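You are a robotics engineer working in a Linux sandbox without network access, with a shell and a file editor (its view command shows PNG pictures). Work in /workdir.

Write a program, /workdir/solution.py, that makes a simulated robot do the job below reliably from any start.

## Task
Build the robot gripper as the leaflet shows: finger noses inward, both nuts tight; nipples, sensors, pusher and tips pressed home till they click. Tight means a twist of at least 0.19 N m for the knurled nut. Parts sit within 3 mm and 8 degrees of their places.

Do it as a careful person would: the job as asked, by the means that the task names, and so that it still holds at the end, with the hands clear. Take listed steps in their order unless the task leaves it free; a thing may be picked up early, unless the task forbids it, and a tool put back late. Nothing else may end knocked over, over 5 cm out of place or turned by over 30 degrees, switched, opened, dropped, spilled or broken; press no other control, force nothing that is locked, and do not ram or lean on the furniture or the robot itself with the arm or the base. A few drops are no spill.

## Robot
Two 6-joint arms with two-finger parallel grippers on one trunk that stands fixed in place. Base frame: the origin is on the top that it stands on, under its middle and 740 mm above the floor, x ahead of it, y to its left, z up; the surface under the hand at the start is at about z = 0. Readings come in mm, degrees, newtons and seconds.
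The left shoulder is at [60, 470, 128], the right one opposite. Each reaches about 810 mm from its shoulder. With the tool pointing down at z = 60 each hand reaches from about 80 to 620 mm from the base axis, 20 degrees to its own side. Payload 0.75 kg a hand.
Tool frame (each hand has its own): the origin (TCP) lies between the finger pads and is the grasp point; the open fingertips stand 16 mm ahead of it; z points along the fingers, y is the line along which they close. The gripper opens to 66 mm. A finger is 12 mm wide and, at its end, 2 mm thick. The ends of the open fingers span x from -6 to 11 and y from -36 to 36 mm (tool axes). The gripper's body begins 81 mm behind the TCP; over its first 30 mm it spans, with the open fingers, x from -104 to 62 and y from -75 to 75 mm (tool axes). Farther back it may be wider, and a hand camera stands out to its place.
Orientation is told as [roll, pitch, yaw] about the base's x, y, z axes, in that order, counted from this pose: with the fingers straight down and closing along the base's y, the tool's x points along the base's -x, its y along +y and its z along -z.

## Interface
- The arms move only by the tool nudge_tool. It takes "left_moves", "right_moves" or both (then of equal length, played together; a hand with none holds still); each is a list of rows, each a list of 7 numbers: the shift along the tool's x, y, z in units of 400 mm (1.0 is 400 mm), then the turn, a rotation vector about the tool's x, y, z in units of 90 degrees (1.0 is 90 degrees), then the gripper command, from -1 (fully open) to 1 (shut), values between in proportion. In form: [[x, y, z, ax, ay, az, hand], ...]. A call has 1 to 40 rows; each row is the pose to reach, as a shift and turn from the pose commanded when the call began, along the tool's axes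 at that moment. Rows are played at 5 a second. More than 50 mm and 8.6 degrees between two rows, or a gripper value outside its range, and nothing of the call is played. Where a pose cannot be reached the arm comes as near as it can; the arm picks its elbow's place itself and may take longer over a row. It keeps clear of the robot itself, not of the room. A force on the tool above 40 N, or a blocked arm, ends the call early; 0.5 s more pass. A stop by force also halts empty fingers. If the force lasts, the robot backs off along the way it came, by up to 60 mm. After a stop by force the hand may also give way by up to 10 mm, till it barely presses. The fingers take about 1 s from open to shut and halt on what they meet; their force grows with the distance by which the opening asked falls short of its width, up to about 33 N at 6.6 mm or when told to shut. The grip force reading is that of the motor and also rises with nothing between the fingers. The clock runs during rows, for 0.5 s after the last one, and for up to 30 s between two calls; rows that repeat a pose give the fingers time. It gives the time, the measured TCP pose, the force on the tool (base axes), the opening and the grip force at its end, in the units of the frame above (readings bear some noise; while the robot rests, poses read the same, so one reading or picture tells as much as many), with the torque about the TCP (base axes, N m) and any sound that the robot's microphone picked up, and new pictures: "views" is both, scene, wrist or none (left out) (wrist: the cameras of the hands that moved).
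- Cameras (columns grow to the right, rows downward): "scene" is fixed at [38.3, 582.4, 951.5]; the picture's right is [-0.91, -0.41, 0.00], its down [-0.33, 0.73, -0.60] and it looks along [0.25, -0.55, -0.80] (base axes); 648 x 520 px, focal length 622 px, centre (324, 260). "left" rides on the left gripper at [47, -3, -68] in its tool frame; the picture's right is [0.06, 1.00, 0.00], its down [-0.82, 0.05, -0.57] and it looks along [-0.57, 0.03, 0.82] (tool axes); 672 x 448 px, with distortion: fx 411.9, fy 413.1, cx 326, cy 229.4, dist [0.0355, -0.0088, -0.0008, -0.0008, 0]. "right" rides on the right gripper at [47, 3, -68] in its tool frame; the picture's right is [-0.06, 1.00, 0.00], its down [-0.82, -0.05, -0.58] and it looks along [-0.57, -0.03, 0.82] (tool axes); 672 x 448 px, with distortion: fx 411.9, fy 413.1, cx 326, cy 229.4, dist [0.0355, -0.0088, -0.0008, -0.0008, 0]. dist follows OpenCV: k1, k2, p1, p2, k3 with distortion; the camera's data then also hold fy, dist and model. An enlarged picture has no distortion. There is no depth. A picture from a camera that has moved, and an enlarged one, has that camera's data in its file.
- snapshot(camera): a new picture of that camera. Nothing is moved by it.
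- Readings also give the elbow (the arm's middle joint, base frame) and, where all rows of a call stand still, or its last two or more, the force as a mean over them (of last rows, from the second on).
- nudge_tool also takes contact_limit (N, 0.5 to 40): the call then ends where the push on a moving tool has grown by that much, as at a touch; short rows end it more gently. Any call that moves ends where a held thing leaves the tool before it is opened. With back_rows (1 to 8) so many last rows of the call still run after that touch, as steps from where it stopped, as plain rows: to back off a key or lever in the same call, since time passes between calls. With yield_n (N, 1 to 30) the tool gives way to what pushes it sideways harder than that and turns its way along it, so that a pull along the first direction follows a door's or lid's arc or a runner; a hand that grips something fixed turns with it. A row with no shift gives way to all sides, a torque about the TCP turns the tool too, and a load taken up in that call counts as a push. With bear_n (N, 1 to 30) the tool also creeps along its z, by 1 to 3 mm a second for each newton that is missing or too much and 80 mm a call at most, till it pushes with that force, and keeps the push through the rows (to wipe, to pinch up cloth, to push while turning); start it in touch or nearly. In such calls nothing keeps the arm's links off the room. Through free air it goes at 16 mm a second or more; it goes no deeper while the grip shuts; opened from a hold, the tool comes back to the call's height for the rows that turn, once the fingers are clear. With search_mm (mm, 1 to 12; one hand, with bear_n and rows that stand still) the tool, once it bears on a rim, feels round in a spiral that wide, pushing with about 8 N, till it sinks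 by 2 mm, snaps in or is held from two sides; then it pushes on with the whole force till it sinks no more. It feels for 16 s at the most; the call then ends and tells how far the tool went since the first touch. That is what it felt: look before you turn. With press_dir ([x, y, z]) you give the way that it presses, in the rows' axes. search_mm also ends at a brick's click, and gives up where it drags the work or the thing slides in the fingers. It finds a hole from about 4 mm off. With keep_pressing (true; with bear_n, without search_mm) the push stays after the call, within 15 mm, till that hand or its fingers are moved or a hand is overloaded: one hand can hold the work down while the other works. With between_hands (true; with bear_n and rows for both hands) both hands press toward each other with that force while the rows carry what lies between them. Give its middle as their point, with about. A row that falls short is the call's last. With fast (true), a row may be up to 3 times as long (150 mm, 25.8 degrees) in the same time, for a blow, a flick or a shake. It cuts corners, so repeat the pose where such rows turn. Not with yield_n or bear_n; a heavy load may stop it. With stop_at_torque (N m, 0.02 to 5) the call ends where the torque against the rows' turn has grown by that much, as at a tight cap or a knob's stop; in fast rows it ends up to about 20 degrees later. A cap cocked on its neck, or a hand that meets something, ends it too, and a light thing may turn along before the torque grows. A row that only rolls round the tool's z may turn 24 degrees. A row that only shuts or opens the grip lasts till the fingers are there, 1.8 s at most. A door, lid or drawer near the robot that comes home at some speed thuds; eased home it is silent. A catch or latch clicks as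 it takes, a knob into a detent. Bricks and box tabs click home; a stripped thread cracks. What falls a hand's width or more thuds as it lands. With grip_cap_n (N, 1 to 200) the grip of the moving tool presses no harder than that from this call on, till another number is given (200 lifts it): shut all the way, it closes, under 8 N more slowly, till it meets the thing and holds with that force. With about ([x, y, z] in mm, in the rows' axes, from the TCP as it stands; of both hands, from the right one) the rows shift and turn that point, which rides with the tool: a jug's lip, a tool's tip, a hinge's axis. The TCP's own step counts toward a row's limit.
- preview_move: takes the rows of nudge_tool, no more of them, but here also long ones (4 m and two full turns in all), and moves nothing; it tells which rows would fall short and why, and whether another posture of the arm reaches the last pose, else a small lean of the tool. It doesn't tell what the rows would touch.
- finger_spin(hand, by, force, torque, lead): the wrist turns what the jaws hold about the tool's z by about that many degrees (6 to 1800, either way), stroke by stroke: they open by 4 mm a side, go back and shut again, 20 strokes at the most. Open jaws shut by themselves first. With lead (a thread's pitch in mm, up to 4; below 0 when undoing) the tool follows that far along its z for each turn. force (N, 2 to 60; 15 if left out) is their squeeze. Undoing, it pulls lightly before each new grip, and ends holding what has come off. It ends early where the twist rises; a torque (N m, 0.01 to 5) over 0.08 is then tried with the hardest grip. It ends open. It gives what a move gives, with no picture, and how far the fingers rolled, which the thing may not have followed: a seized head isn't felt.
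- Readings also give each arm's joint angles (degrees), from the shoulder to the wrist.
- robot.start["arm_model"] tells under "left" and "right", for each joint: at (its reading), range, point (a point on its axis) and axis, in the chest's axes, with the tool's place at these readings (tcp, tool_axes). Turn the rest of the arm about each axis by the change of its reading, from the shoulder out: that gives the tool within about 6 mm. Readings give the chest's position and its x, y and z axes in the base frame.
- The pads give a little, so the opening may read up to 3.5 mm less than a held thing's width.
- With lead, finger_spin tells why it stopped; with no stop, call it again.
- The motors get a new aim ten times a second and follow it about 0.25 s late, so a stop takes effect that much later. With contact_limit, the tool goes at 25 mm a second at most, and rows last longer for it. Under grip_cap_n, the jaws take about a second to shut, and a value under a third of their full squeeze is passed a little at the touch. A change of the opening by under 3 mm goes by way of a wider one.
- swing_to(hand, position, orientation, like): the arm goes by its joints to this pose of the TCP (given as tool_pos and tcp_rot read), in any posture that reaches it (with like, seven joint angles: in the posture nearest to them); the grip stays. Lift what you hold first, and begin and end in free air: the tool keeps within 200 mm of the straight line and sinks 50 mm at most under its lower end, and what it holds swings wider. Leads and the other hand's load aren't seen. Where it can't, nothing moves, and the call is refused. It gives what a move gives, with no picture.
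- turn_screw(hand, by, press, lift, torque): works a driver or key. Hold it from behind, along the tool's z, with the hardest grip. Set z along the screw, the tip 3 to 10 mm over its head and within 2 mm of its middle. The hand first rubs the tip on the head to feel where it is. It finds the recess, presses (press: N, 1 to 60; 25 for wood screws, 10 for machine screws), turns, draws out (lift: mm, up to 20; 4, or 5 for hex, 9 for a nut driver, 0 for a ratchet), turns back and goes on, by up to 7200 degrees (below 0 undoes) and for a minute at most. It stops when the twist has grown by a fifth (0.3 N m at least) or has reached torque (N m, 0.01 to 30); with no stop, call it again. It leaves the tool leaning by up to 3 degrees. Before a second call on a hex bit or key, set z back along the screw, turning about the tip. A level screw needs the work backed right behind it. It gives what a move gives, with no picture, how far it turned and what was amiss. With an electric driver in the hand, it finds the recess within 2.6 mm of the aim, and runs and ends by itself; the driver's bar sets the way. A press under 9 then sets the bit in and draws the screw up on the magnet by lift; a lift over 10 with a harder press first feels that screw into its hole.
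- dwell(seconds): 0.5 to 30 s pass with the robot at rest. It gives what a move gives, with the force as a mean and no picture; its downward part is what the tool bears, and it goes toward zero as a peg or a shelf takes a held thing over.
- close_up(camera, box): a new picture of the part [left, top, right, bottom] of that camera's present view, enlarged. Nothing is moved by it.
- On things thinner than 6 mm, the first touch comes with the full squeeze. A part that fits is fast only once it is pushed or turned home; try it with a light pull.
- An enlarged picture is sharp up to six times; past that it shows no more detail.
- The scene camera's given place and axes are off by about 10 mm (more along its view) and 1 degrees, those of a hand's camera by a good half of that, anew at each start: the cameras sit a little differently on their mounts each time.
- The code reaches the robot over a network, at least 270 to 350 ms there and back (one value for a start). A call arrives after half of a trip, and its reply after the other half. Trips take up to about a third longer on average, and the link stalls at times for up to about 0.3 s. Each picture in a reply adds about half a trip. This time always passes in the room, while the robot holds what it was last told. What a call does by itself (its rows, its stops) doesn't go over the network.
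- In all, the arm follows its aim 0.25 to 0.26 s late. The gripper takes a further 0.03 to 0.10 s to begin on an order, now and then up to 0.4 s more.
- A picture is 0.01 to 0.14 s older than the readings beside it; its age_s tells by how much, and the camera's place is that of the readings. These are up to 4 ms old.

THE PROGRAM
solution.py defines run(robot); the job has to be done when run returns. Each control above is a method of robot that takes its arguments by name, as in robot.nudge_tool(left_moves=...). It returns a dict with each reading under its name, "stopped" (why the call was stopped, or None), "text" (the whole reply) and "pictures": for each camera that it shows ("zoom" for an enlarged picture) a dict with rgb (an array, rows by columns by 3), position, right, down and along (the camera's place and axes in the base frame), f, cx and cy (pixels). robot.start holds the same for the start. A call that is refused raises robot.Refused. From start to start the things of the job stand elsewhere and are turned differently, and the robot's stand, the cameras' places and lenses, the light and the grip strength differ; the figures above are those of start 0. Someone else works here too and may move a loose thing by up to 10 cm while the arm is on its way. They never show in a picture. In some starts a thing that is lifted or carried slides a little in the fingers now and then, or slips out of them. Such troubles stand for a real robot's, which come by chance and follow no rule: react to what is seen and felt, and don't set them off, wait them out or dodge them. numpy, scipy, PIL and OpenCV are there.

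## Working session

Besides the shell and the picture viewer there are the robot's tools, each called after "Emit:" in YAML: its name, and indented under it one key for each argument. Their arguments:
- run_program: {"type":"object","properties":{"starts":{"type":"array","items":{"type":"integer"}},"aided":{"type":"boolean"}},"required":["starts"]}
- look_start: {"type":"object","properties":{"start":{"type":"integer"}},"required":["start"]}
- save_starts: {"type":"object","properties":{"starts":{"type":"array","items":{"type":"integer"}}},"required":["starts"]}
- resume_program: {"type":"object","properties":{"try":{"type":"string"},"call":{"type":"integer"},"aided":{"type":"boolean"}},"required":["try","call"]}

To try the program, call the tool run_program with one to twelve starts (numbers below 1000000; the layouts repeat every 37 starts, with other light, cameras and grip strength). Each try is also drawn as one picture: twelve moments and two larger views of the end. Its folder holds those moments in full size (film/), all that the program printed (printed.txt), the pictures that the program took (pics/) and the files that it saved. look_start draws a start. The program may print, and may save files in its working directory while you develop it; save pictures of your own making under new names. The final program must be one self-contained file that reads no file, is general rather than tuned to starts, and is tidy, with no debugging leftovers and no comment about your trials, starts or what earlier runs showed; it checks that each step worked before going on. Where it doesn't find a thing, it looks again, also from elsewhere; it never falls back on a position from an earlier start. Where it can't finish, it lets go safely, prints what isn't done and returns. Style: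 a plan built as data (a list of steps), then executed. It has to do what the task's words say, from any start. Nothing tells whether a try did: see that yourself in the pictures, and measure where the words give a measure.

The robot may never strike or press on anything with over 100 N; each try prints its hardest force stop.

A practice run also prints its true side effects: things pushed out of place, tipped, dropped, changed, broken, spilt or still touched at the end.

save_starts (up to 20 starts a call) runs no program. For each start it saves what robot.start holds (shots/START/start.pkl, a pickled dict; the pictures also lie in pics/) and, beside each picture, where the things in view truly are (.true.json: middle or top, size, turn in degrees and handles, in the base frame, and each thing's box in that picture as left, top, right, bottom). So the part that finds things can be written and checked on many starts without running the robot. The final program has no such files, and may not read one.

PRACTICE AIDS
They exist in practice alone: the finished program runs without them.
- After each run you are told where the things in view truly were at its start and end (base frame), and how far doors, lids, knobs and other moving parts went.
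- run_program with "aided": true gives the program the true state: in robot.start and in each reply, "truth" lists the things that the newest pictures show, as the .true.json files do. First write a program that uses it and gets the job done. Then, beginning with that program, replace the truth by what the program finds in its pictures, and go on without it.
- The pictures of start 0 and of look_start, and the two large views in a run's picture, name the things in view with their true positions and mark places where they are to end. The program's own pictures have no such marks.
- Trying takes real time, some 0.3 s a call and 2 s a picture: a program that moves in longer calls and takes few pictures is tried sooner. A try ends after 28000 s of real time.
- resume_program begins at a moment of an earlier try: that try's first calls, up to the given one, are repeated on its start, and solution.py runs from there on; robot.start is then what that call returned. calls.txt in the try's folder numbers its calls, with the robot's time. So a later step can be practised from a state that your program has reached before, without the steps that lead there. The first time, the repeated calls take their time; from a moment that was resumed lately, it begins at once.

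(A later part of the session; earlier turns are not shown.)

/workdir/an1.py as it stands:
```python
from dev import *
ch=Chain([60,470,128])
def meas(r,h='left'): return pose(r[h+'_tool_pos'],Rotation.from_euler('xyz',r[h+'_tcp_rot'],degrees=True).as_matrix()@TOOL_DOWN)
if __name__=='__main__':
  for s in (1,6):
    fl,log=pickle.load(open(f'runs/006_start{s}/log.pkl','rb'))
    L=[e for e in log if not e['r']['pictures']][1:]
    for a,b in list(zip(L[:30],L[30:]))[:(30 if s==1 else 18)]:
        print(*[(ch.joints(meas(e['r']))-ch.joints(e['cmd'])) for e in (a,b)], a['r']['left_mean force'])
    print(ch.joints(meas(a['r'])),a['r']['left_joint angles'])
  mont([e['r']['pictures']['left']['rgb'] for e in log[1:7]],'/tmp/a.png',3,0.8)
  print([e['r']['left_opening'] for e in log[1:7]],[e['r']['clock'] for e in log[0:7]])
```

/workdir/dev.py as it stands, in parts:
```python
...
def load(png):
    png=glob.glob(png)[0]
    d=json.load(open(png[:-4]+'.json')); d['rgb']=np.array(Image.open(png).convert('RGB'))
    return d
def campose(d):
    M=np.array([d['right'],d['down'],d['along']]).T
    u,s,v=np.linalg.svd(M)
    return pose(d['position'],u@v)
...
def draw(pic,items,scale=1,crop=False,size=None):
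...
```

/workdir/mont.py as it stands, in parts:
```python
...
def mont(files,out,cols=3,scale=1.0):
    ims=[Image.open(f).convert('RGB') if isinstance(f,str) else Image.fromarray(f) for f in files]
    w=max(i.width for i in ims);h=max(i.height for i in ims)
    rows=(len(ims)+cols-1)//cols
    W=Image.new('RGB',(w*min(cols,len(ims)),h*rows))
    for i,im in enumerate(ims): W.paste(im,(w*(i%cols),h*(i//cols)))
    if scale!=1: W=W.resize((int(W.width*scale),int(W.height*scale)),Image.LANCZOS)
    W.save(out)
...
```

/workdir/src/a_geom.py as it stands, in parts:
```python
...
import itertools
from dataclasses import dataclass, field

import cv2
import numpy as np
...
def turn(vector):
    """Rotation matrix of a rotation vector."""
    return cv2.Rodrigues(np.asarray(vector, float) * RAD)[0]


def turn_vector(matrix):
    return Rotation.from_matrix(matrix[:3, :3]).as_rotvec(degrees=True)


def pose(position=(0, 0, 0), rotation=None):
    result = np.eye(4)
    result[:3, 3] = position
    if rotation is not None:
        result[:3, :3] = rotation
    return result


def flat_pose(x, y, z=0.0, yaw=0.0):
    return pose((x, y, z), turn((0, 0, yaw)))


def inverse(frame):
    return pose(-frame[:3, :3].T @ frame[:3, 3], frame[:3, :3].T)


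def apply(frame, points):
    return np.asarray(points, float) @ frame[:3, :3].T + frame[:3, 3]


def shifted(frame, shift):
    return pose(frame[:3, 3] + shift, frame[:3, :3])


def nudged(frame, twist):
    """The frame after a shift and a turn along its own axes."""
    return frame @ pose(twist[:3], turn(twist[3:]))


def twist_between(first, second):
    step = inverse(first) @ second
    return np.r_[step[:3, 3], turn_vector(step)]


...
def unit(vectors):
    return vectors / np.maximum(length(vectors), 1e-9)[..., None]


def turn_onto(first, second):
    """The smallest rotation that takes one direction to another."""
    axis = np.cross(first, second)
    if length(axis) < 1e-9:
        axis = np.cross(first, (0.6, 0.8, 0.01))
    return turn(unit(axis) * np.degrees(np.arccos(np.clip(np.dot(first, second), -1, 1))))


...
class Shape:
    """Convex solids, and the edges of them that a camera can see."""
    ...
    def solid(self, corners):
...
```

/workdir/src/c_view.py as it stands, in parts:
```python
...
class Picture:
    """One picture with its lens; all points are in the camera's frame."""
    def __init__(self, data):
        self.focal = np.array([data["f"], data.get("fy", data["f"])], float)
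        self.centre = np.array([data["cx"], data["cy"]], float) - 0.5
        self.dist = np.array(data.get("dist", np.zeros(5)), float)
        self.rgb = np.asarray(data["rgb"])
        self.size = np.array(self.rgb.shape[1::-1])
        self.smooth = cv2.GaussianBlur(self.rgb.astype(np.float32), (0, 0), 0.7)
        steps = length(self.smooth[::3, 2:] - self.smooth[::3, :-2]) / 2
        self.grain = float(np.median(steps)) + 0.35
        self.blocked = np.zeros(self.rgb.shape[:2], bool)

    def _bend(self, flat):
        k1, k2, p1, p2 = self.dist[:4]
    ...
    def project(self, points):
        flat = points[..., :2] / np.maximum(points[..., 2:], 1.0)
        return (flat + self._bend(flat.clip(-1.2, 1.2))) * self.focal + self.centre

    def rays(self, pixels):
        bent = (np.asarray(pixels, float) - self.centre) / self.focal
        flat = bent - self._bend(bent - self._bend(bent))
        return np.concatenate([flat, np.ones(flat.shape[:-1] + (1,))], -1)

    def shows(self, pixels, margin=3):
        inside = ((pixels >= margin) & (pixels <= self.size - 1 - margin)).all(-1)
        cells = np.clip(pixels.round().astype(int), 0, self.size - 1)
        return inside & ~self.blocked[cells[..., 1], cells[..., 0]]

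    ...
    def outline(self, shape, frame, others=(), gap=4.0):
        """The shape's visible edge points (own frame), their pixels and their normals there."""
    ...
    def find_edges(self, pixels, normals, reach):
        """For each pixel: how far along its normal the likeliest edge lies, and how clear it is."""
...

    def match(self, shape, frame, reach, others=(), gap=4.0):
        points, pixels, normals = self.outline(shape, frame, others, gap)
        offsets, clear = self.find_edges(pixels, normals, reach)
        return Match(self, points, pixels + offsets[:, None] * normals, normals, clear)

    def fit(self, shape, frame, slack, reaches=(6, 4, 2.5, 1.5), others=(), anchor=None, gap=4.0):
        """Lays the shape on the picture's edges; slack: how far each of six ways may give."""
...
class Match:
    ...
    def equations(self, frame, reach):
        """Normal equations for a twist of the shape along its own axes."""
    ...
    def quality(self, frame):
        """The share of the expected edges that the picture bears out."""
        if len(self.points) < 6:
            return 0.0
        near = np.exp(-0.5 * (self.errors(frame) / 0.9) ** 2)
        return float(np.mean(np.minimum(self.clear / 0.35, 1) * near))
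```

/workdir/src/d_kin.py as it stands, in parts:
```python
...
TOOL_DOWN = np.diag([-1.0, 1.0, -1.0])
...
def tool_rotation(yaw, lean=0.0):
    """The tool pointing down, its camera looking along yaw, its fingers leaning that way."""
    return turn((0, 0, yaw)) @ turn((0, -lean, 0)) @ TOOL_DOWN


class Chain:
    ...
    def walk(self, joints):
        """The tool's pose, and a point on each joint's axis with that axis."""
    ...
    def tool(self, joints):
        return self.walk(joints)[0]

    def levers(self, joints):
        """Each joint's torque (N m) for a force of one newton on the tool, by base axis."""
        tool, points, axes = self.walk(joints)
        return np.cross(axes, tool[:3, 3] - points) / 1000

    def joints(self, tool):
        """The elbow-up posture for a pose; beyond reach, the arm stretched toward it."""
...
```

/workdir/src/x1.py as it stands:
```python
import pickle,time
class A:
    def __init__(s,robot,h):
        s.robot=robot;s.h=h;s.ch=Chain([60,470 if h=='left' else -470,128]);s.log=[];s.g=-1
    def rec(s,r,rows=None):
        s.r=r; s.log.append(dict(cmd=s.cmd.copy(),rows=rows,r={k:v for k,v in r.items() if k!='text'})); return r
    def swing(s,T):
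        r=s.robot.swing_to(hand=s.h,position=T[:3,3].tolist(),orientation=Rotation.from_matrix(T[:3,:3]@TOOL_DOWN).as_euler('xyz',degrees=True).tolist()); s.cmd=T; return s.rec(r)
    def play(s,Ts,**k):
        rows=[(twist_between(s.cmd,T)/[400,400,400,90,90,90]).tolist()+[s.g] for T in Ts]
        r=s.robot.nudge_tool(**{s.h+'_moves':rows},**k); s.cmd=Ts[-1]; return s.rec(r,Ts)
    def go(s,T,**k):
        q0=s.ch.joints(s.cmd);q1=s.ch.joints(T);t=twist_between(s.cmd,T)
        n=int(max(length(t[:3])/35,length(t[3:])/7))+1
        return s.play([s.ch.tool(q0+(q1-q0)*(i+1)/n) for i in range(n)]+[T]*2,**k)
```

View /tmp/a.png

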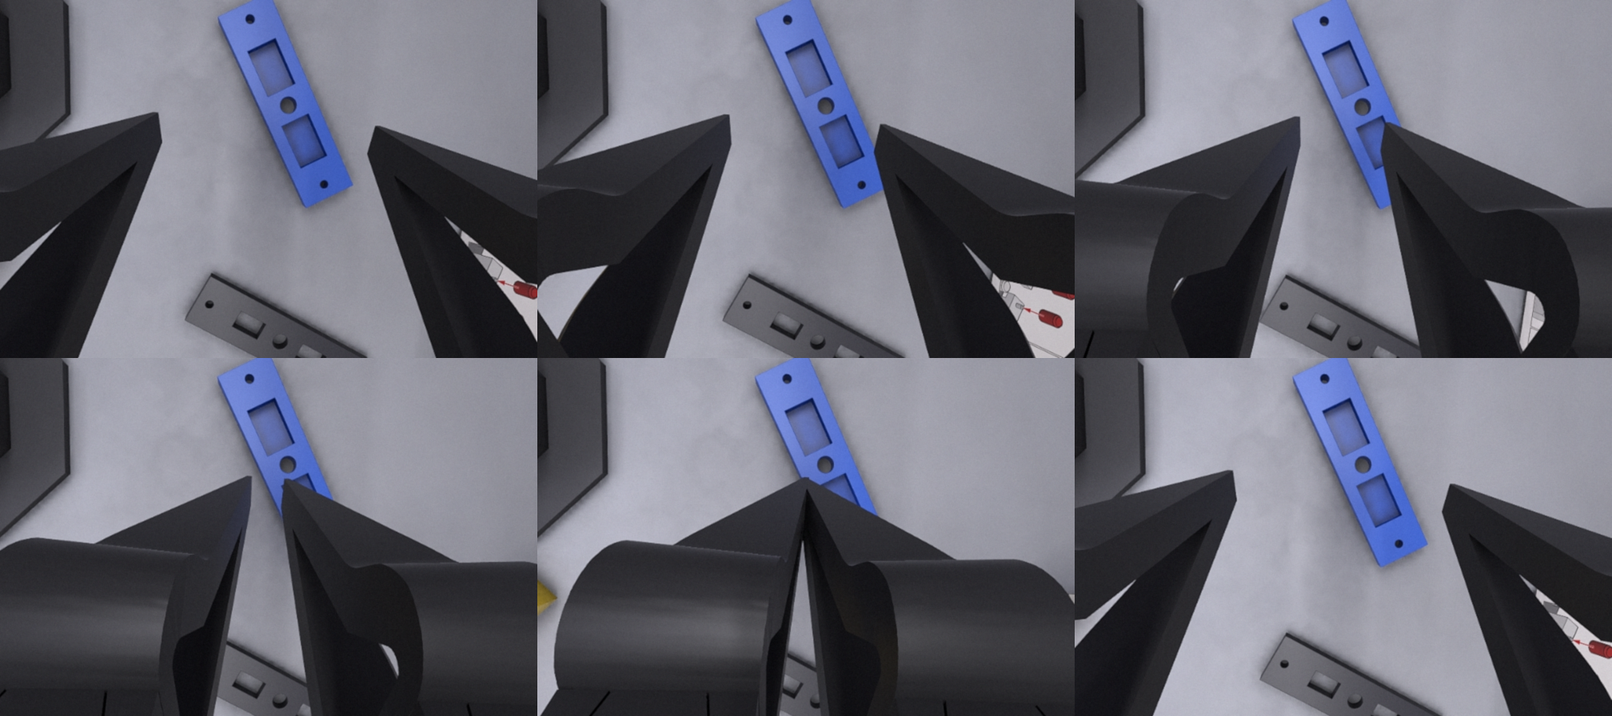

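```bash
cd /workdir; python3 - <<'E'
s=open('src/c_view.py').read()
s=s.replace('''        self.blocked = np.zeros(self.rgb.shape[:2], bool)
''','''        self.blocked = np.zeros(self.rgb.shape[:2], bool)
        self._ridges = {}
''')
s=s.replace('''    def match(self, shape''','''    @cached_property
    def gradient(self):
        """How sharp an edge each pixel lies on (in grains), and the angle of its normal."""
        dx = cv2.Sobel(self.smooth, -1, 1, 0, scale=1 / 8)
        dy = cv2.Sobel(self.smooth, -1, 0, 1, scale=1 / 8)
        dx, dy = (d - 0.8 * cv2.GaussianBlur(d, (0, 0), 4) for d in (dx, dy))
        even = cv2.GaussianBlur((dx * dx - dy * dy).sum(2), (0, 0), 0.8)
        odd = cv2.GaussianBlur(2 * (dx * dy).sum(2), (0, 0), 0.8)
        return np.hypot(even, odd) ** 0.5 / self.grain, np.arctan2(odd, even) / 2

    def ridges(self, scale):
        """For eight directions, a shrunken map of where an edge of that direction is near."""
        if scale not in self._ridges:
            strength, angle = self.gradient
            clear = np.maximum(strength - 0.8, 0) * ~self.blocked
            clear = clear / (clear + 1.0)
            maps = []
            for index in range(8):
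                layer = clear * np.maximum(np.cos(2 * angle - np.float32(index * np.pi / 4)), 0) ** 2
                layer = cv2.GaussianBlur(layer, (0, 0), 0.7)
                layer = cv2.dilate(layer, np.ones((2 * scale - 1,) * 2))[::scale, ::scale]
                maps.append(cv2.GaussianBlur(layer, (0, 0), 0.7))
            maps = np.array(maps)
            self._ridges[scale] = maps - 0.5 * np.roll(maps, 4, 0)
        return self._ridges[scale]

    def likely_shifts(self, shape, frame, radius, scale=1, others=(), count=3):
        """The best (score, pixel shift) pairs for laying the shape's edges on the picture's."""
        _, pixels, normals = self.outline(shape, frame, others, 2.0 + scale)
        if len(pixels) < 8:
            return []
        skip = len(pixels) // 250 + 1
        pixels, normals = pixels[::skip], normals[::skip]
        span = int(min(radius, 200) / scale) + 1
        cells = (pixels / scale).round().astype(int)
        low, high = cells.min(0) - span, cells.max(0) + span + 1
        maps = self.ridges(scale)
        window = np.zeros((8, *(high - low)[::-1]), np.float32)
        part = maps[:, max(low[1], 0):high[1], max(low[0], 0):high[0]]
        left, top = np.maximum(-low, 0)
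        window[:, top:top + part.shape[1], left:left + part.shape[2]] = part
        layers = (np.arctan2(normals[:, 1], normals[:, 0]) * 8 / np.pi).round().astype(int) % 8
        side = 2 * span + 1
        score = sum(window[layer, y:y + side, x:x + side]
                    for layer, (x, y) in zip(layers, cells - span - low)) / len(cells)
        rows, columns = np.nonzero(score >= cv2.dilate(score, np.ones((5, 5))))
        order = np.argsort(-score[rows, columns])[:count]
        return [(float(score[rows[i], columns[i]]), scale * (np.array([columns[i], rows[i]]) - span))
                for i in order]

    def swung(self, frame, point, shift):
        """The frame turned about the camera so that its point moves by so many pixels."""
        seen = apply(frame, point)
        pixel = self.project(seen).clip(0, self.size)
        return pose(rotation=turn_onto(unit(self.rays(pixel)), unit(self.rays(pixel + shift)))) @ frame

    def match(self, shape''')
open('src/c_view.py','w').write(s)
s=open('src/a_geom.py').read()
s=s.replace('from dataclasses import dataclass, field\n','from dataclasses import dataclass, field\nfrom functools import cached_property\n')
open('src/a_geom.py','w').write(s)
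E
cat > an2.py <<'E'
from an1 import *
from scipy.optimize import least_squares
sh=SHAPES['flange']
def block(pic):
    dark=(cv2.GaussianBlur(pic.rgb,(0,0),1).max(2)<62).astype(np.uint8)
    n,lab=cv2.connectedComponents(cv2.erode(dark,np.ones((7,7))))
    for l in (lab[-1,40],lab[-1,-40],lab[-170,0],lab[-170,-1]):
        if l: pic.blocked|=cv2.dilate((lab==l).astype(np.uint8),np.ones((17,17)))>0
for s in (1,6):
    fl,log=pickle.load(open(f'runs/006_start{s}/log.pkl','rb'))
    F=flat_pose(*fl['centre'][:2],0,fl['yaw']); D=[]
    for e in log[7:]:
        if not e['r']['pictures']: continue
        d=e['r']['pictures']['left'];pic=Picture(d);block(pic);C=campose(d);T0=inverse(C)@F;best=(0,)
        for k in(0.95,1,1.05):
          T1=shifted(T0,(k-1)*T0[:3,3])
          for sc,shift in pic.likely_shifts(sh,T1,70,4,count=2):
            T,m=pic.fit(sh,pic.swung(T1,sh.middle,shift),[20,20,20,4,4,4],(12,8,6,4,2.5,1.5,1.5))
            if m.quality(T)>best[0]: best=m.quality(T),T,m.equations(T,1.5)[0]
        M=meas(e['r']); D.append((ch.joints(M),inverse(M)@C,*best,ch.joints(M)-ch.joints(e['cmd'])))
    pickle.dump((F,D),open(f'/tmp/cal{s}.pkl','wb'))
    mount=D[0][1]
    def grav(q):
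        T,P,A=ch.walk(q); ms=[(P[2]*.5+P[1]*.5,0.8,1),((P[2]+P[3])/2,0.7,2),(P[3]+T[:3,2]*90,0.9,5)]
        return np.array([sum(np.cross(c-P[j],[0,0,-9.81*m])@A[j] for c,m,last in ms if j<=last) for j in range(6)])/1000
    for mode in (0,1):
        def tw(x):
            out=[]
            for q,_,ql,T,H,dq in D:
                g=grav(q); qq=q+x[:6]+mode*np.r_[0,x[15:19],0]*g
                Tt=ch.tool(qq); Cm=nudged(mount,x[6:12])
                out.append(twist_between(Tt,nudged(F,[x[12],x[13],0,0,0,x[14]])@inverse(T)@inverse(Cm)))
            return np.array(out)
        r=least_squares(lambda x:np.r_[(tw(x)/[1,1,1,.2,.2,.2]).ravel(),x/np.r_[[3]*6,[5]*3,[.6]*3,.4,.4,.4,1,1,3,3]],np.zeros(19),loss='soft_l1')
        print(s,r.x,tw(r.x).std(0))
    for t,d in zip(tw(r.x),D): print(d[0].round(0),round(d[2],2),t,grav(d[0])[3:5])
print(mount)
E
python3 an2.py
```

```text
1 [ 0.15  0.72 -0.93  1.52  2.48  1.78  0.91  7.1  -4.66  0.54 -0.03  0.06 -2.6  -0.51  0.52  0.    0.    0.    0.  ] [0.69 0.49 0.93 0.12 0.19 0.04]
1 [ 0.03  1.6  -3.53  1.52  2.49  1.75  0.87  7.48 -5.08  0.52 -0.03  0.06 -0.63 -0.37  0.42 -0.09  0.63  0.02 -1.14] [0.8  0.73 0.77 0.12 0.17 0.04]
[-47.   3.  89.   0.  90.   0.] 0.86 [-2.48  1.17 -2.91  0.43  0.67  0.  ] [-0.   -0.02]
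[-47.  11.  92.   0.  78.   0.] 0.9 [ 0.16 -0.23 -0.27  0.02  0.02 -0.  ] [-0.   -0.01]
[-50.  12.  92.   0.  78. -33.] 0.89 [ 0.18 -0.23  0.31 -0.19 -0.08 -0.03] [-0.   -0.02]
[-52.  16.  85.   0.  80. -75.] 0.9 [-0.16 -0.49 -0.08 -0.09 -0.   -0.05] [-0.   -0.02]
[ -53.   22.   74.    0.   85. -115.] 0.92 [ 0.07 -0.96 -0.22 -0.04  0.01  0.07] [-0.   -0.02]
[-53.  18.  84.   0.  80. -76.] 0.9 [-0.09 -0.32  0.11 -0.12 -0.05 -0.04] [-0.   -0.03]
[-51.  13.  91.   0.  78. -33.] 0.89 [ 0.3  -0.13  0.39 -0.14 -0.1  -0.02] [-0.   -0.02]
[-48.  12.  92.   0.  78.  -1.] 0.9 [ 0.24 -0.08  0.19  0.03  0.01  0.  ] [-0.   -0.02]
[-47. -13. 122.  -0.  53.   0.] 0.86 [ 1.34 -0.1   0.3  -0.04 -0.12  0.  ] [0.   0.25]
[-48. -43. 147.   1.  42.  -1.] 0.87 [ 0.61 -0.24  1.41  0.14 -0.15  0.08] [-0.01  0.45]
[-47.  11.  93.   0.  77.  -0.] 0.9 [ 0.32 -0.03 -0.18  0.05  0.07 -0.04] [-0.   -0.02]
[-47.  24.  73.  -0.  96.  -0.] 0.93 [-0.87  0.14 -0.05  0.03 -0.01 -0.03] [ 0.   -0.18]
[-47.  12.  92.   0.  78.  -0.] 0.89 [ 0.16  0.03 -0.12  0.04  0.04 -0.04] [-0.   -0.02]
[-45.  12.  91.   0.  78.  32.] 0.91 [ 0.17 -0.09 -0.06 -0.04 -0.06  0.01] [-0.   -0.02]
[-28.  -9. 115. -16.  63.  55.] 0.86 [-0.54 -1.35 -0.02 -0.09 -0.05  0.11] [0.19 0.14]
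[-42.  16.  85.   0.  80.  75.] 0.92 [-0.26  0.59 -0.38  0.05  0.05  0.03] [-0.   -0.02]
[-42.  22.  74.   0.  85. 115.] 0.89 [ 0.08  1.05 -0.72  0.03  0.07  0.  ] [-0.   -0.02]
[-42.  18.  84.   0.  80.  75.] 0.89 [ 0.05  0.62 -0.39  0.03  0.04  0.04] [-0.   -0.02]
[-44.  13.  90.   0.  78.  33.] 0.91 [ 0.28 -0.17  0.25 -0.02 -0.11 -0.07] [-0.   -0.02]
[-47.  12.  92.   0.  77.   0.] 0.91 [ 0.1  -0.02  0.14 -0.02  0.04  0.  ] [-0.   -0.02]
[-77.  -7. 114.  25.  68. -79.] 0.91 [-1.9   2.17  0.76  0.11  0.3  -0.01] [-0.3   0.05]
6 [-1.47  0.39 -0.54  4.56  0.54 -2.66 -1.94  2.7  -8.96  0.01 -0.02 -0.08 -0.76  0.33  0.51  0.    0.    0.    0.  ] [0.41 0.36 0.68 0.09 0.1  0.06]
6 [-1.44  0.79 -2.73  4.56  0.53 -2.67 -1.95  2.83 -9.12  0.   -0.02 -0.08 -0.34  0.19  0.55 -0.05  0.58 -0.04 -0.75] [0.35 0.41 0.35 0.09 0.11 0.06]
[-57.   5.  87.   0.  90.   0.] 0.8 [-0.28  0.54 -0.72 -0.07  0.04  0.08] [-0.   -0.02]
[-57.  13.  89.   0.  79.   0.] 0.89 [ 0.01 -0.17 -0.06 -0.13  0.   -0.  ] [-0.   -0.01]
[-60.  14.  88.  -0.  79. -32.] 0.87 [ 0.4   0.03  0.08  0.03 -0.17 -0.04] [ 0.   -0.02]
[-62.  19.  81.  -0.  81. -74.] 0.9 [-0.06 -0.47  0.16 -0.13 -0.1  -0.09] [ 0.   -0.02]
[ -62.   25.   70.   -0.   86. -115.] 0.9 [ 0.05 -0.91 -0.49 -0.11  0.08 -0.08] [ 0.   -0.02]
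[-62.  20.  80.  -0.  81. -75.] 0.89 [-0.33 -0.12 -0.35  0.12  0.16 -0.04] [ 0.   -0.03]
[-60.  16.  87.  -0.  79. -33.] 0.87 [0.06 0.3  0.16 0.06 0.05 0.09] [ 0.   -0.03]
[-58.  14.  89.   0.  79.  -0.] 0.91 [-0.11 -0.05  0.2  -0.03  0.03  0.07] [-0.   -0.02]
[-57. -11. 120.  -0.  53.   0.] 0.81 [ 0.79  0.06  0.08  0.12 -0.11  0.06] [0.   0.25]
[-57. -40. 145.  -1.  41.   1.] 0.83 [ 0.46 -0.78  0.91  0.01 -0.2   0.  ] [0.01 0.44]
[-57.  13.  90.  -0.  78.  -0.] 0.87 [-0.17  0.27 -0.26 -0.05  0.08 -0.01] [ 0.   -0.01]
[-57.  27.  68.  -0.  98.   0.] 0.93 [-0.3  -0.11  0.09 -0.07 -0.19 -0.05] [ 0.   -0.18]
[-57.  14.  89.  -0.  79.   0.] 0.89 [-0.06 -0.22 -0.18 -0.13  0.09 -0.02] [ 0.   -0.03]
[-55.  14.  88.  -0.  79.  33.] 0.8 [ 0.02 -0.13 -0.08 -0.06  0.05  0.02] [ 0.   -0.02]
[-39.  -6. 113. -16.  63.  54.] 0.83 [ 0.16 -0.29  0.79  0.13 -0.06  0.1 ] [0.19 0.14]
[-52.  19.  82.   0.  81.  75.] 0.85 [-0.3   0.13 -0.25  0.08 -0.04 -0.03] [-0.   -0.02]
[-52.  25.  70.   0.  86. 115.] 0.94 [ 0.38  0.89  0.06  0.04 -0.15 -0.09] [-0.   -0.02]
[-52.  20.  80.  -0.  81.  76.] 0.84 [-0.24  0.28  0.06  0.01  0.   -0.02] [ 0.   -0.03]
[-54.  16.  87.  -0.  79.  33.] 0.81 [ 0.08  0.03 -0.06  0.01  0.09  0.04] [ 0.   -0.03]
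[-57.  14.  89.   0.  78.   0.] 0.9 [ 0.33  0.01 -0.06  0.03  0.09 -0.01] [-0.   -0.02]
[-86.  -5. 112.  25.  67. -77.] 0.9 [-0.87  0.57 -0.09  0.13  0.18  0.01] [-0.29  0.06]
[[  0.06  -0.82  -0.57  47.07]
 [  1.     0.05   0.04  -2.99]
 [ -0.    -0.58   0.82 -68.68]
 [  0.     0.     0.     1.  ]]
```

```bash
cd /workdir; cat > an3.py <<'E'
from an1 import *
from scipy.optimize import least_squares
D=[];G=[]
for s in range(20):
    d=pickle.load(open(f'shots/{s}/start.pkl','rb'))
    for h in('left','right'):
        p=d['pictures'][h]; G.append(inverse(meas(d,h))@campose(p)); D.append((len(G)-1,Picture(p),d[h+'_opening']))
        if h=='left' and s in(1,6):
            for e in pickle.load(open(f'runs/006_start{s}/log.pkl','rb'))[1][1:5]: D.append((len(G)-1,Picture(e['r']['pictures'][h]),e['r']['left_opening']))
print(G[0].round(4),G[1].round(4),np.std([g[:3,3] for g in G[::2]],0))
def lines(p,o,s):
    a1,a2,b,t,c,w,z2,yi,y0=p
    P=[np.array([x,s*(o/2+y),z]) for x,y,z in[(b,yi,-30),(a1,y0,z2),(a2,y0,16),(a2,t,16),(c,w,-15)]]
    return list(zip(P,P[1:]))
p=np.array([-5,5,-10,2,10,14,16,0,0.]);X=np.zeros((len(G),6))
def mk(p,o):
    sh=Shape(); sh.lines=lines(p,o,1)+lines(p,o,-1); sh.solid(np.r_[np.eye(3),[[0,0,0]]]*.01); return sh
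for g,pic,o in D:
    if o>65:
        T=inverse(G[g]); best=(0,)
        for dz in(-10,-5,0,5,10):
            T1=shifted(T,[0,0,dz]); sc,sf=pic.likely_shifts(mk(p,o),T1,60,3)[0]
            if sc>best[0]: best=sc,np.r_[-sf*(96+dz)/412,-dz]
        X[g,:3]=best[1]
for reach in(14,10,6,3,2):
    M=[]
    for g,pic,o in D:
        T=inverse(nudged(G[g],X[g]))
        for s in(1,-1):
            for i,(a,b) in enumerate(lines(p,o,s)):
                u=np.linspace(.1,.9,[16,8,3,16][i])[:,None]; u=u if i!=2 else .3+.4*u
                px=pic.project(apply(T,a+u*(b-a))); n=np.tile(unit(px[-1]-px[0])[::-1]*(1,-1),(len(px),1))
                off,cl=pic.find_edges(px,n,reach); M.append((g,pic,o,s,i,u,px+off[:,None]*n,n,cl*pic.shows(px)))
    def res(x):
        XX=x[9:].reshape(-1,6); Ts=[inverse(nudged(G[g],XX[g])) for g in range(len(G))]; out=[(XX/[5,5,6,.4,.4,.4]).ravel(),(x[:9]-p)/5]
        for g,pic,o,s,i,u,f,n,cl in M:
            a,b=lines(x[:9],o,s)[i]; out.append(((f-pic.project(apply(Ts[g],a+u*(b-a))))*n).sum(1)*cl/(0.15*reach))
        return np.concatenate(out)
    S=[np.c_[np.zeros((X.size,9)),np.eye(X.size)],np.c_[np.eye(9),np.zeros((9,X.size))]]
    for m in M:
        r=np.zeros((len(m[5]),9+X.size)); r[:,:9]=1; r[:,9+6*m[0]:15+6*m[0]]=1; S.append(r)
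    r=least_squares(res,np.r_[p,X.ravel()],loss='cauchy',f_scale=2,jac_sparsity=np.concatenate(S),max_nfev=25,x_scale='jac')
    p=r.x[:9];X=r.x[9:].reshape(-1,6); print(reach,p,np.median(abs(r.fun))*.15*reach)
print(X.mean(0),X.std(0),X[2],X[12])
mont([draw(pic,[(mk(p,o),inverse(nudged(G[g],X[g])))]) for g,pic,o in (D[0],D[5],D[6],D[9])],'/tmp/a.png',2)
E
python3 an3.py
```

```text
[[  0.06  -0.82  -0.57  47.94]
 [  1.     0.05   0.03  -3.38]
 [ -0.    -0.58   0.82 -69.2 ]
 [  0.     0.     0.     1.  ]] [[ -0.06  -0.82  -0.57  47.32]
 [  1.    -0.05  -0.04   2.44]
 [  0.    -0.58   0.82 -68.31]
 [  0.     0.     0.     1.  ]] [0.57 0.47 0.23]
14 [ -5.15   4.65 -12.22   1.81  10.67  15.59  14.98   0.13   0.36] 0.5650589420214762
10 [ -5.36   4.64 -13.25   1.98  10.86  15.55  15.36   0.54   0.45] 0.40098786136057224
6 [ -5.43   4.66 -13.79   2.05  10.94  15.34  15.66   0.77   0.48] 0.3281352028552225
3 [ -5.48   4.67 -14.1    2.06  10.97  15.27  15.84   0.93   0.5 ] 0.2673332563615912
2 [ -5.51   4.67 -14.33   2.05  11.    15.15  15.92   1.04   0.5 ] 0.226545566915855
[-0.24  4.03  0.62  0.08  0.02 -0.  ] [3.35 4.07 6.35 0.36 0.14 0.31] [-0.06  9.42 -4.6  -0.05  0.03 -0.33] [-1.5   7.18 -7.94  0.56 -0.11 -0.15]
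```

View /tmp/a.png

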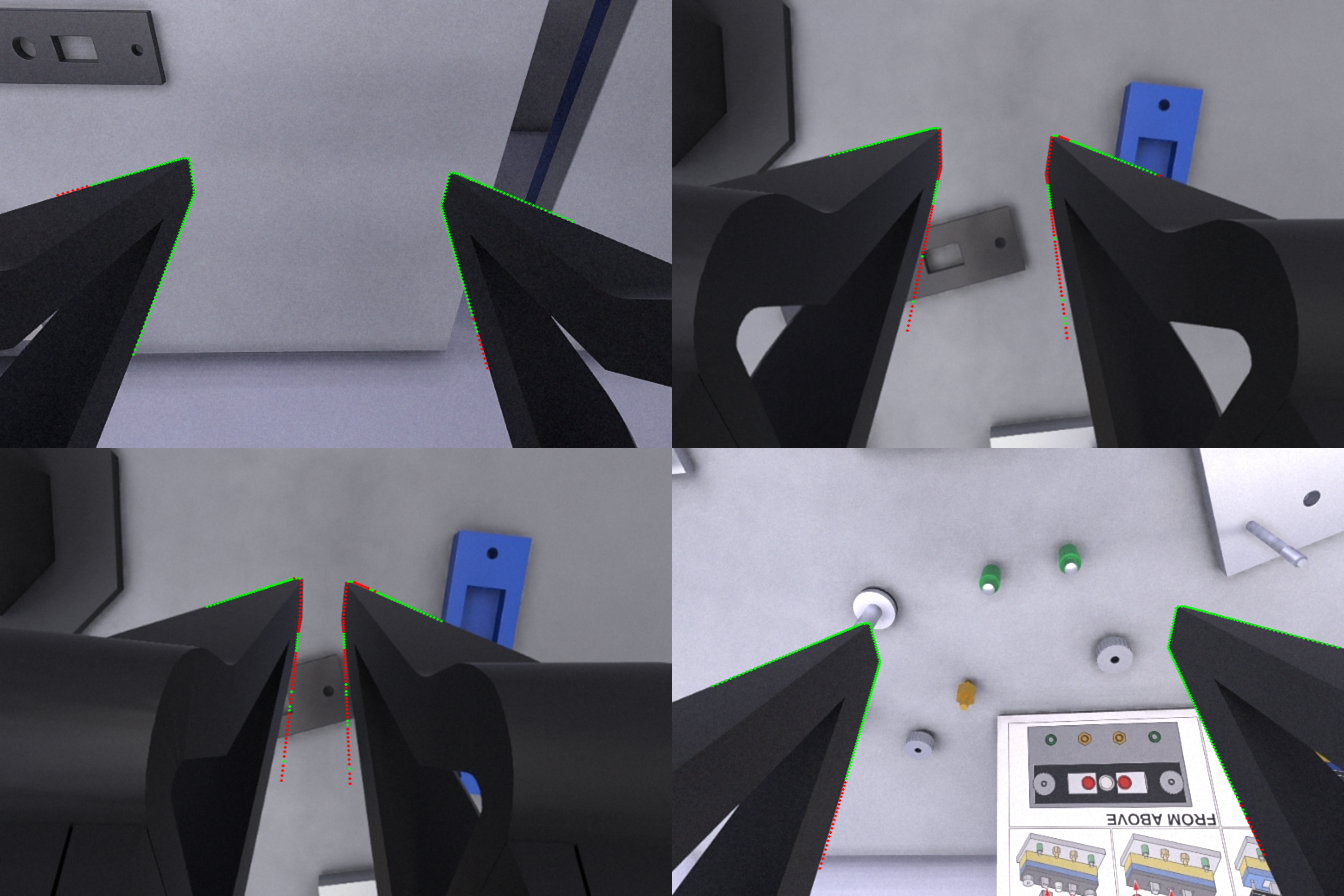

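```bash
cd /workdir; python3 - <<'E'
s=open('an3.py').read()
s=s.replace("(a2,y0,16),(a2,t,16)","(a2,y0,z2),(a2,t,z2)")
s=s.replace("p=np.array([-5,5,-10,2,10,14,16,0,0.])","p=np.array([-3,7,-12,2,13,15,16,2,0.])")
s=s.replace("print(G[0].round(4)","""for s in (1,6):
    F,DD=pickle.load(open(f'/tmp/cal{s}.pkl','rb')); print(np.mean([d[1][:3,3] for d in DD],0),np.std([d[1][:3,3] for d in DD],0),G[2*s][:3,3],np.mean([turn_vector(d[1]) for d in DD],0)); G[2*s]=DD[0][1]
print(np.mean([g[:3,3] for g in G[::2]],0),np.mean([g[:3,3] for g in G[1::2]],0),np.mean([turn_vector(g) for g in G[::2]],0),np.mean([turn_vector(g) for g in G[1::2]],0))
(G[0].round(4)""")
s=s.replace("(x[:9]-p)/5]","(x[:9]-p)/5,(XX[2]-[0.87,7.48,-5.08,0.52,-0.03,0.06])/[.3,.3,.3,.1,.1,.1],(XX[12]-[-1.95,2.83,-9.12,0,0,-.08])/[.3,.3,.3,.1,.1,.1]]")
a=s.index("    S=[np.c_");b=s.index("    p=r.x[:9]")
s=s[:a]+'''    x=np.r_[p,X.ravel()]
    own=np.r_[np.repeat(np.arange(len(G)),6),[-1]*9,[2]*6,[12]*6,np.concatenate([[m[0]]*len(m[5]) for m in M])]
    for it in range(5):
        r0=res(x);J=np.zeros((len(r0),len(x)))
        for k in range(9): e=np.zeros(len(x));e[k]=1e-3;J[:,k]=(res(x+e)-r0)*1e3
        for k in range(6):
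            e=np.zeros(len(x));e[9+k::6]=1e-3;d=(res(x+e)-r0)*1e3;ok=own>=0;J[np.nonzero(ok)[0],9+6*own[ok]+k]=d[ok]
        w=1/(1+(r0/2)**2);w[:X.size+21]=1
        x=x-np.linalg.solve(J.T@(J*w[:,None]),J.T@(w*r0))
    class r: pass
    r.x=x;r.fun=r0
'''+s[b:]
s=s.replace("'/tmp/a.png',2)","'/tmp/a.png',2,0.7)")
open('an3.py','w').write(s)
E
python3 an3.py
```

```text
[ 47.42  -2.77 -68.92] [0.29 0.38 0.18] [ 47.55  -2.1  -69.1 ] [-28.06 -26.39  83.65]
[ 46.93  -3.19 -68.84] [0.33 0.25 0.16] [ 47.7   -3.08 -68.5 ] [-28.13 -26.41  83.55]
[ 47.07  -2.95 -68.92] [ 46.98   2.85 -68.22] [-28.07 -26.45  83.61] [-26.86 -28.53  90.2 ]
14 [ -1.86   8.06 -17.32   1.65  13.9   16.21  15.78   4.12  -0.03] 0.1740759204065921
10 [ -1.83   8.18 -18.32   1.55  14.22  15.2   15.58   4.5   -0.07] 0.11445500256052918
6 [ -1.86   8.16 -18.37   1.55  14.22  15.13  15.56   4.52  -0.07] 0.08585617950007371
3 [ -1.87   8.14 -18.43   1.54  14.19  15.12  15.51   4.54  -0.07] 0.07102695513976257
2 [ -1.9    8.11 -18.45   1.53  14.15  15.12  15.47   4.55  -0.08] 0.06854969813095682
[-0.34  1.02 -0.14 -0.01  0.06 -0.01] [3.06 4.12 6.48 0.35 0.46 0.29] [ 0.33  7.5  -5.29  0.45  0.38 -0.29] [-2.17  2.62 -8.91 -0.15  0.24 -0.2 ]
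```

```bash
cd /workdir; cat > an4.py <<'E'
from an1 import *
from scipy.optimize import least_squares
mount=pose([47.07,-2.95,-68.92],turn([-28.07,-26.45,83.61]))
def grav(q):
    T,P,A=ch.walk(q); ms=[(P[2]*.5+P[1]*.5,0.8,1),((P[2]+P[3])/2,0.7,2),(P[3]+T[:3,2]*90,0.9,5)]
    return np.array([sum(np.cross(c-P[j],[0,0,-9.81*m])@A[j] for c,m,last in ms if j<=last) for j in range(6)])/1000
for s in (1,6):
    fl,log=pickle.load(open(f'runs/006_start{s}/log.pkl','rb'));F,D=pickle.load(open(f'/tmp/cal{s}.pkl','rb'))
    E=[e for e in log[7:] if e['r']['pictures']]
    Q={'tool':[ch.joints(meas(e['r'])) for e in E],'cam':[ch.joints(campose(e['r']['pictures']['left'])@inverse(mount)) for e in E],'joint':[np.delete(e['r']['left_joint angles'],2)*[-1,1,1,-1,1,-1] for e in E]}
    Q['mean']=np.mean(list(Q.values()),0)
    for a,b in(('tool','cam'),('tool','joint'),('cam','joint')):
        t=np.array([twist_between(ch.tool(x),ch.tool(y)) for x,y in zip(Q[a],Q[b])]);print(a,b,t.mean(0),t.std(0))
    for k,qs in Q.items():
        def tw(x):
            out=[]
            for q,(_,_,ql,T,H,dq) in zip(qs,D):
                g=grav(q); qq=q+x[:6]+np.r_[0,x[15:19],0]*g
                Tt=ch.tool(np.r_[qq[:5],0])@pose([x[19],x[20],0])@flat_pose(0,0,0,qq[5]); Cm=nudged(mount,x[6:12])
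                out.append(twist_between(Tt@pose([0,0,130]),nudged(F,[x[12],x[13],0,0,0,x[14]])@inverse(T)@inverse(Cm)@pose([0,0,130])))
            return np.array(out)[1:]
        r=least_squares(lambda x:np.r_[(tw(x)/[.3,.3,.3,.15,.15,.1]).ravel(),x/np.r_[[3]*6,[5]*3,[.6]*3,.4,.4,.4,1,1,3,3,2,2]],np.zeros(21),loss='soft_l1')
        print(s,k,r.x,tw(r.x).std(0))
E
python3 an4.py
```

```text
tool cam [ 0.41  0.21  0.04 -0.04  0.05  0.02] [0.33 0.44 0.18 0.05 0.05 0.04]
tool joint [ 0.02  0.01 -0.    0.    0.04  0.04] [0.23 0.17 0.2  0.04 0.05 0.05]
cam joint [-0.39 -0.2  -0.04  0.04 -0.01  0.02] [0.36 0.5  0.25 0.05 0.05 0.04]
1 tool [ 0.28 -0.06 -0.72  1.55  2.47  1.83  0.97  5.61 -3.7   0.56  0.01  0.08 -3.34 -0.53  0.59 -0.01  0.17 -0.36  0.03 -3.56 -0.73] [0.12 0.22 0.26 0.08 0.12 0.04]
1 cam [ 0.37 -0.08 -0.54  1.51  2.32  1.83  0.82  5.83 -4.18  0.55 -0.    0.07 -4.81 -0.55  0.66 -0.    0.14 -0.15  0.12 -2.78 -0.51] [0.14 0.21 0.26 0.08 0.11 0.04]
1 joint [ 0.29 -0.01 -0.13  1.53  2.51  1.84  1.1   5.44 -3.54  0.52  0.02  0.08 -3.5  -0.53  0.55 -0.02 -0.   -0.35  0.27 -3.36 -0.87] [0.28 0.26 0.27 0.09 0.14 0.06]
1 mean [ 0.32 -0.09 -0.39  1.53  2.42  1.84  0.97  5.62 -3.81  0.54  0.01  0.08 -3.95 -0.54  0.6  -0.01  0.09 -0.29  0.17 -3.32 -0.7 ] [0.13 0.21 0.24 0.09 0.12 0.04]
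tool cam [-0.16 -0.13  0.06 -0.04 -0.02 -0.07] [0.3  0.24 0.15 0.04 0.04 0.04]
tool joint [ 0.05  0.03 -0.04 -0.01  0.04  0.06] [0.25 0.16 0.24 0.04 0.05 0.05]
cam joint [ 0.2   0.16 -0.11  0.03  0.06  0.13] [0.35 0.27 0.25 0.05 0.05 0.04]
6 tool [-1.6  -0.38 -1.1   4.59  0.48 -2.7  -1.79  1.68 -7.4  -0.02  0.04 -0.04 -0.93  0.37  0.39 -0.01  0.4  -0.24 -0.33 -3.86  0.63] [0.2  0.21 0.24 0.08 0.12 0.05]
6 cam [-1.62 -0.49 -1.04  4.55  0.45 -2.63 -1.89  1.68 -7.59 -0.01  0.02 -0.04 -1.26  0.4   0.37  0.    0.41 -0.08 -0.36 -3.89  1.17] [0.17 0.23 0.25 0.1  0.11 0.05]
6 joint [-1.55 -0.71 -1.26  4.58  0.51 -2.76 -1.92  1.3  -6.87 -0.04  0.03 -0.05 -0.51  0.27  0.46  0.01  0.49 -0.41 -0.36 -5.27  0.5 ] [0.28 0.21 0.34 0.08 0.11 0.06]
6 mean [-1.59 -0.53 -1.09  4.57  0.48 -2.7  -1.86  1.56 -7.3  -0.02  0.03 -0.05 -0.93  0.37  0.4   0.    0.42 -0.25 -0.35 -4.32  0.77] [0.16 0.18 0.25 0.08 0.11 0.05]
```

```bash
cd /workdir; cat > an5.py <<'E'
from an1 import *
im=np.full((900,1500,3),255,np.uint8)
for k,s in enumerate((1,6)):
    fl,log=pickle.load(open(f'runs/006_start{s}/log.pkl','rb'))
    L=[e for e in log if not e['r']['pictures']][1:]
    q=np.array([ch.joints(meas(e['r'])) for e in L]);qc=np.array([ch.joints(e['cmd']) for e in L])
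    tau=np.array([ch.levers(a)@e['r']['left_wrist_force']+ch.walk(a)[2]@e['r']['left_ft_torque'] for a,e in zip(q,L)])
    for j in range(6):
        d=(q-qc)[:,j];A=np.c_[d,np.arange(60)<30,np.arange(60)>=30];c=np.linalg.lstsq(A,tau[:,j])[0]
        print(s,j,c,(tau[:,j]-A@c).std())
        for y,col in((d-d.mean(),(255,0,0)),((tau[:,j]-tau[:,j].mean())/[10,4,4,1,1,.5][j],(0,0,255)),(np.r_[0,np.diff(q[:,j])].clip(-.7,.7),(0,160,0))):
            cv2.polylines(im,[np.c_[np.arange(60)*12+k*750,75+150*j-y*75].astype(np.int32)],False,col,1,cv2.LINE_AA)
        cv2.line(im,(0,75+150*j),(1500,75+150*j),(200,200,200))
Image.fromarray(im).save('/tmp/a.png')
E
python3 an5.py
```

```text
1 0 [ 0.37 -0.06  0.01] 0.18605576271599944
1 1 [-0.68  1.22  0.49] 0.4130653189471855
1 2 [ 4.9  -2.08 -2.03] 1.0693673023865011
1 3 [ 0.56 -0.04  0.  ] 0.12932141364724659
1 4 [-1.31  0.26 -0.02] 1.3717585612992804
1 5 [ 0.22 -0.02 -0.01] 0.04617214616305859
6 0 [ 0.64 -0.04  0.07] 0.1943473789775311
6 1 [-0.34  0.55  0.39] 0.3363776161680102
6 2 [ 3.95 -1.79 -1.39] 1.032574481379424
6 3 [ 0.71 -0.01 -0.05] 0.16180691675882822
6 4 [-0.29  0.18 -0.04] 1.2008556033320648
6 5 [ 0.19 -0.01  0.01] 0.04593370922666816
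```

View /tmp/a.png

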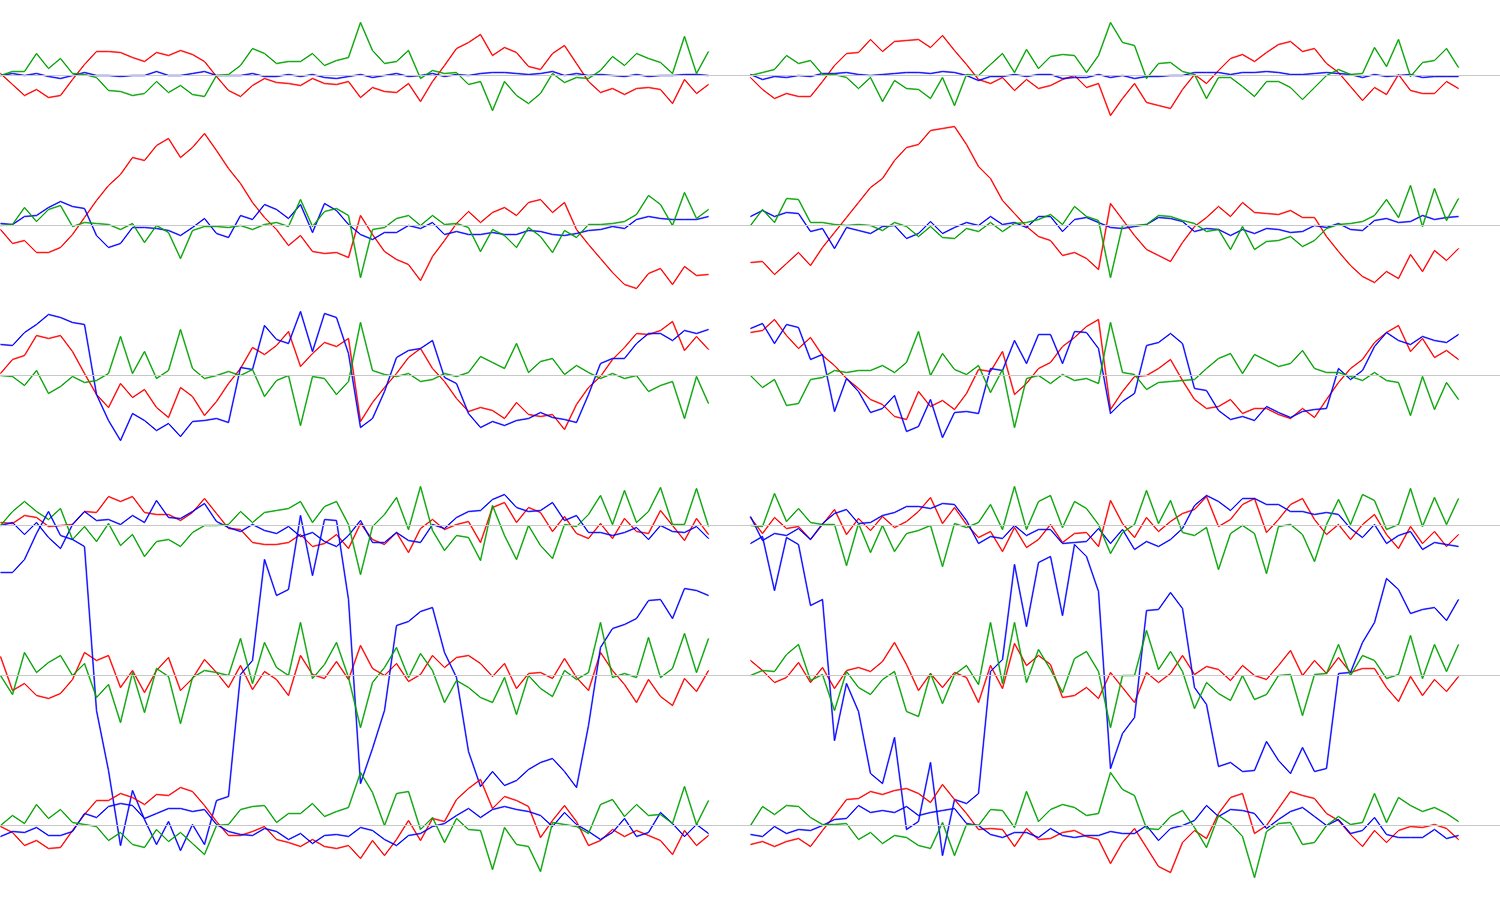

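```bash
cd /workdir; cat src/a_geom.py src/d_kin.py src/x1.py - > solution.py <<'E'
def run(robot):
    np.set_printoptions(precision=2,suppress=True,linewidth=200)
    L=A(robot,'left');R=A(robot,'right')
    R.swing(pose([300,-400,250],tool_rotation(0)))
    L.swing(pose([330,80,150],tool_rotation(-40)))
    def meas(r,h='left'): return pose(r[h+'_tool_pos'],Rotation.from_euler('xyz',r[h+'_tcp_rot'],degrees=True).as_matrix()@TOOL_DOWN)
    q=L.ch.joints(L.cmd)
    f=open('out.txt','w')
    which=robot.start['left_tool_pos'][1]>100
    for j in ((3,4,5) if which else (0,2,1)):
        out=[];q0=L.ch.joints(meas(L.r))
        for i in range(22):
            q[j]+=0.1; L.play([L.ch.tool(q)]); out.append(L.ch.joints(meas(L.r))-q0)
        print(j,'\n',(np.diff(np.array(out),axis=0).T*100).round().astype(int),file=f)
    L.swing(pose([300,100,200],tool_rotation(0)))
    R.swing(pose([300,-150,200],tool_rotation(90)))
    robot.snapshot(camera='scene')
    p=robot.start['pictures']['scene']
    for X in([300,100,300],[300,-150,300]):
        d=np.array(X)-p['position']; z=d@p['along']; u,v=p['cx']+p['f']*(d@p['right'])/z,p['cy']+p['f']*(d@p['down'])/z; w=p['f']*200/z
        robot.close_up(camera='scene',box=[max(u-w,0),max(v-w*.8,0),u+w,v+w*.8])
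E
```

```text
(no output)
```

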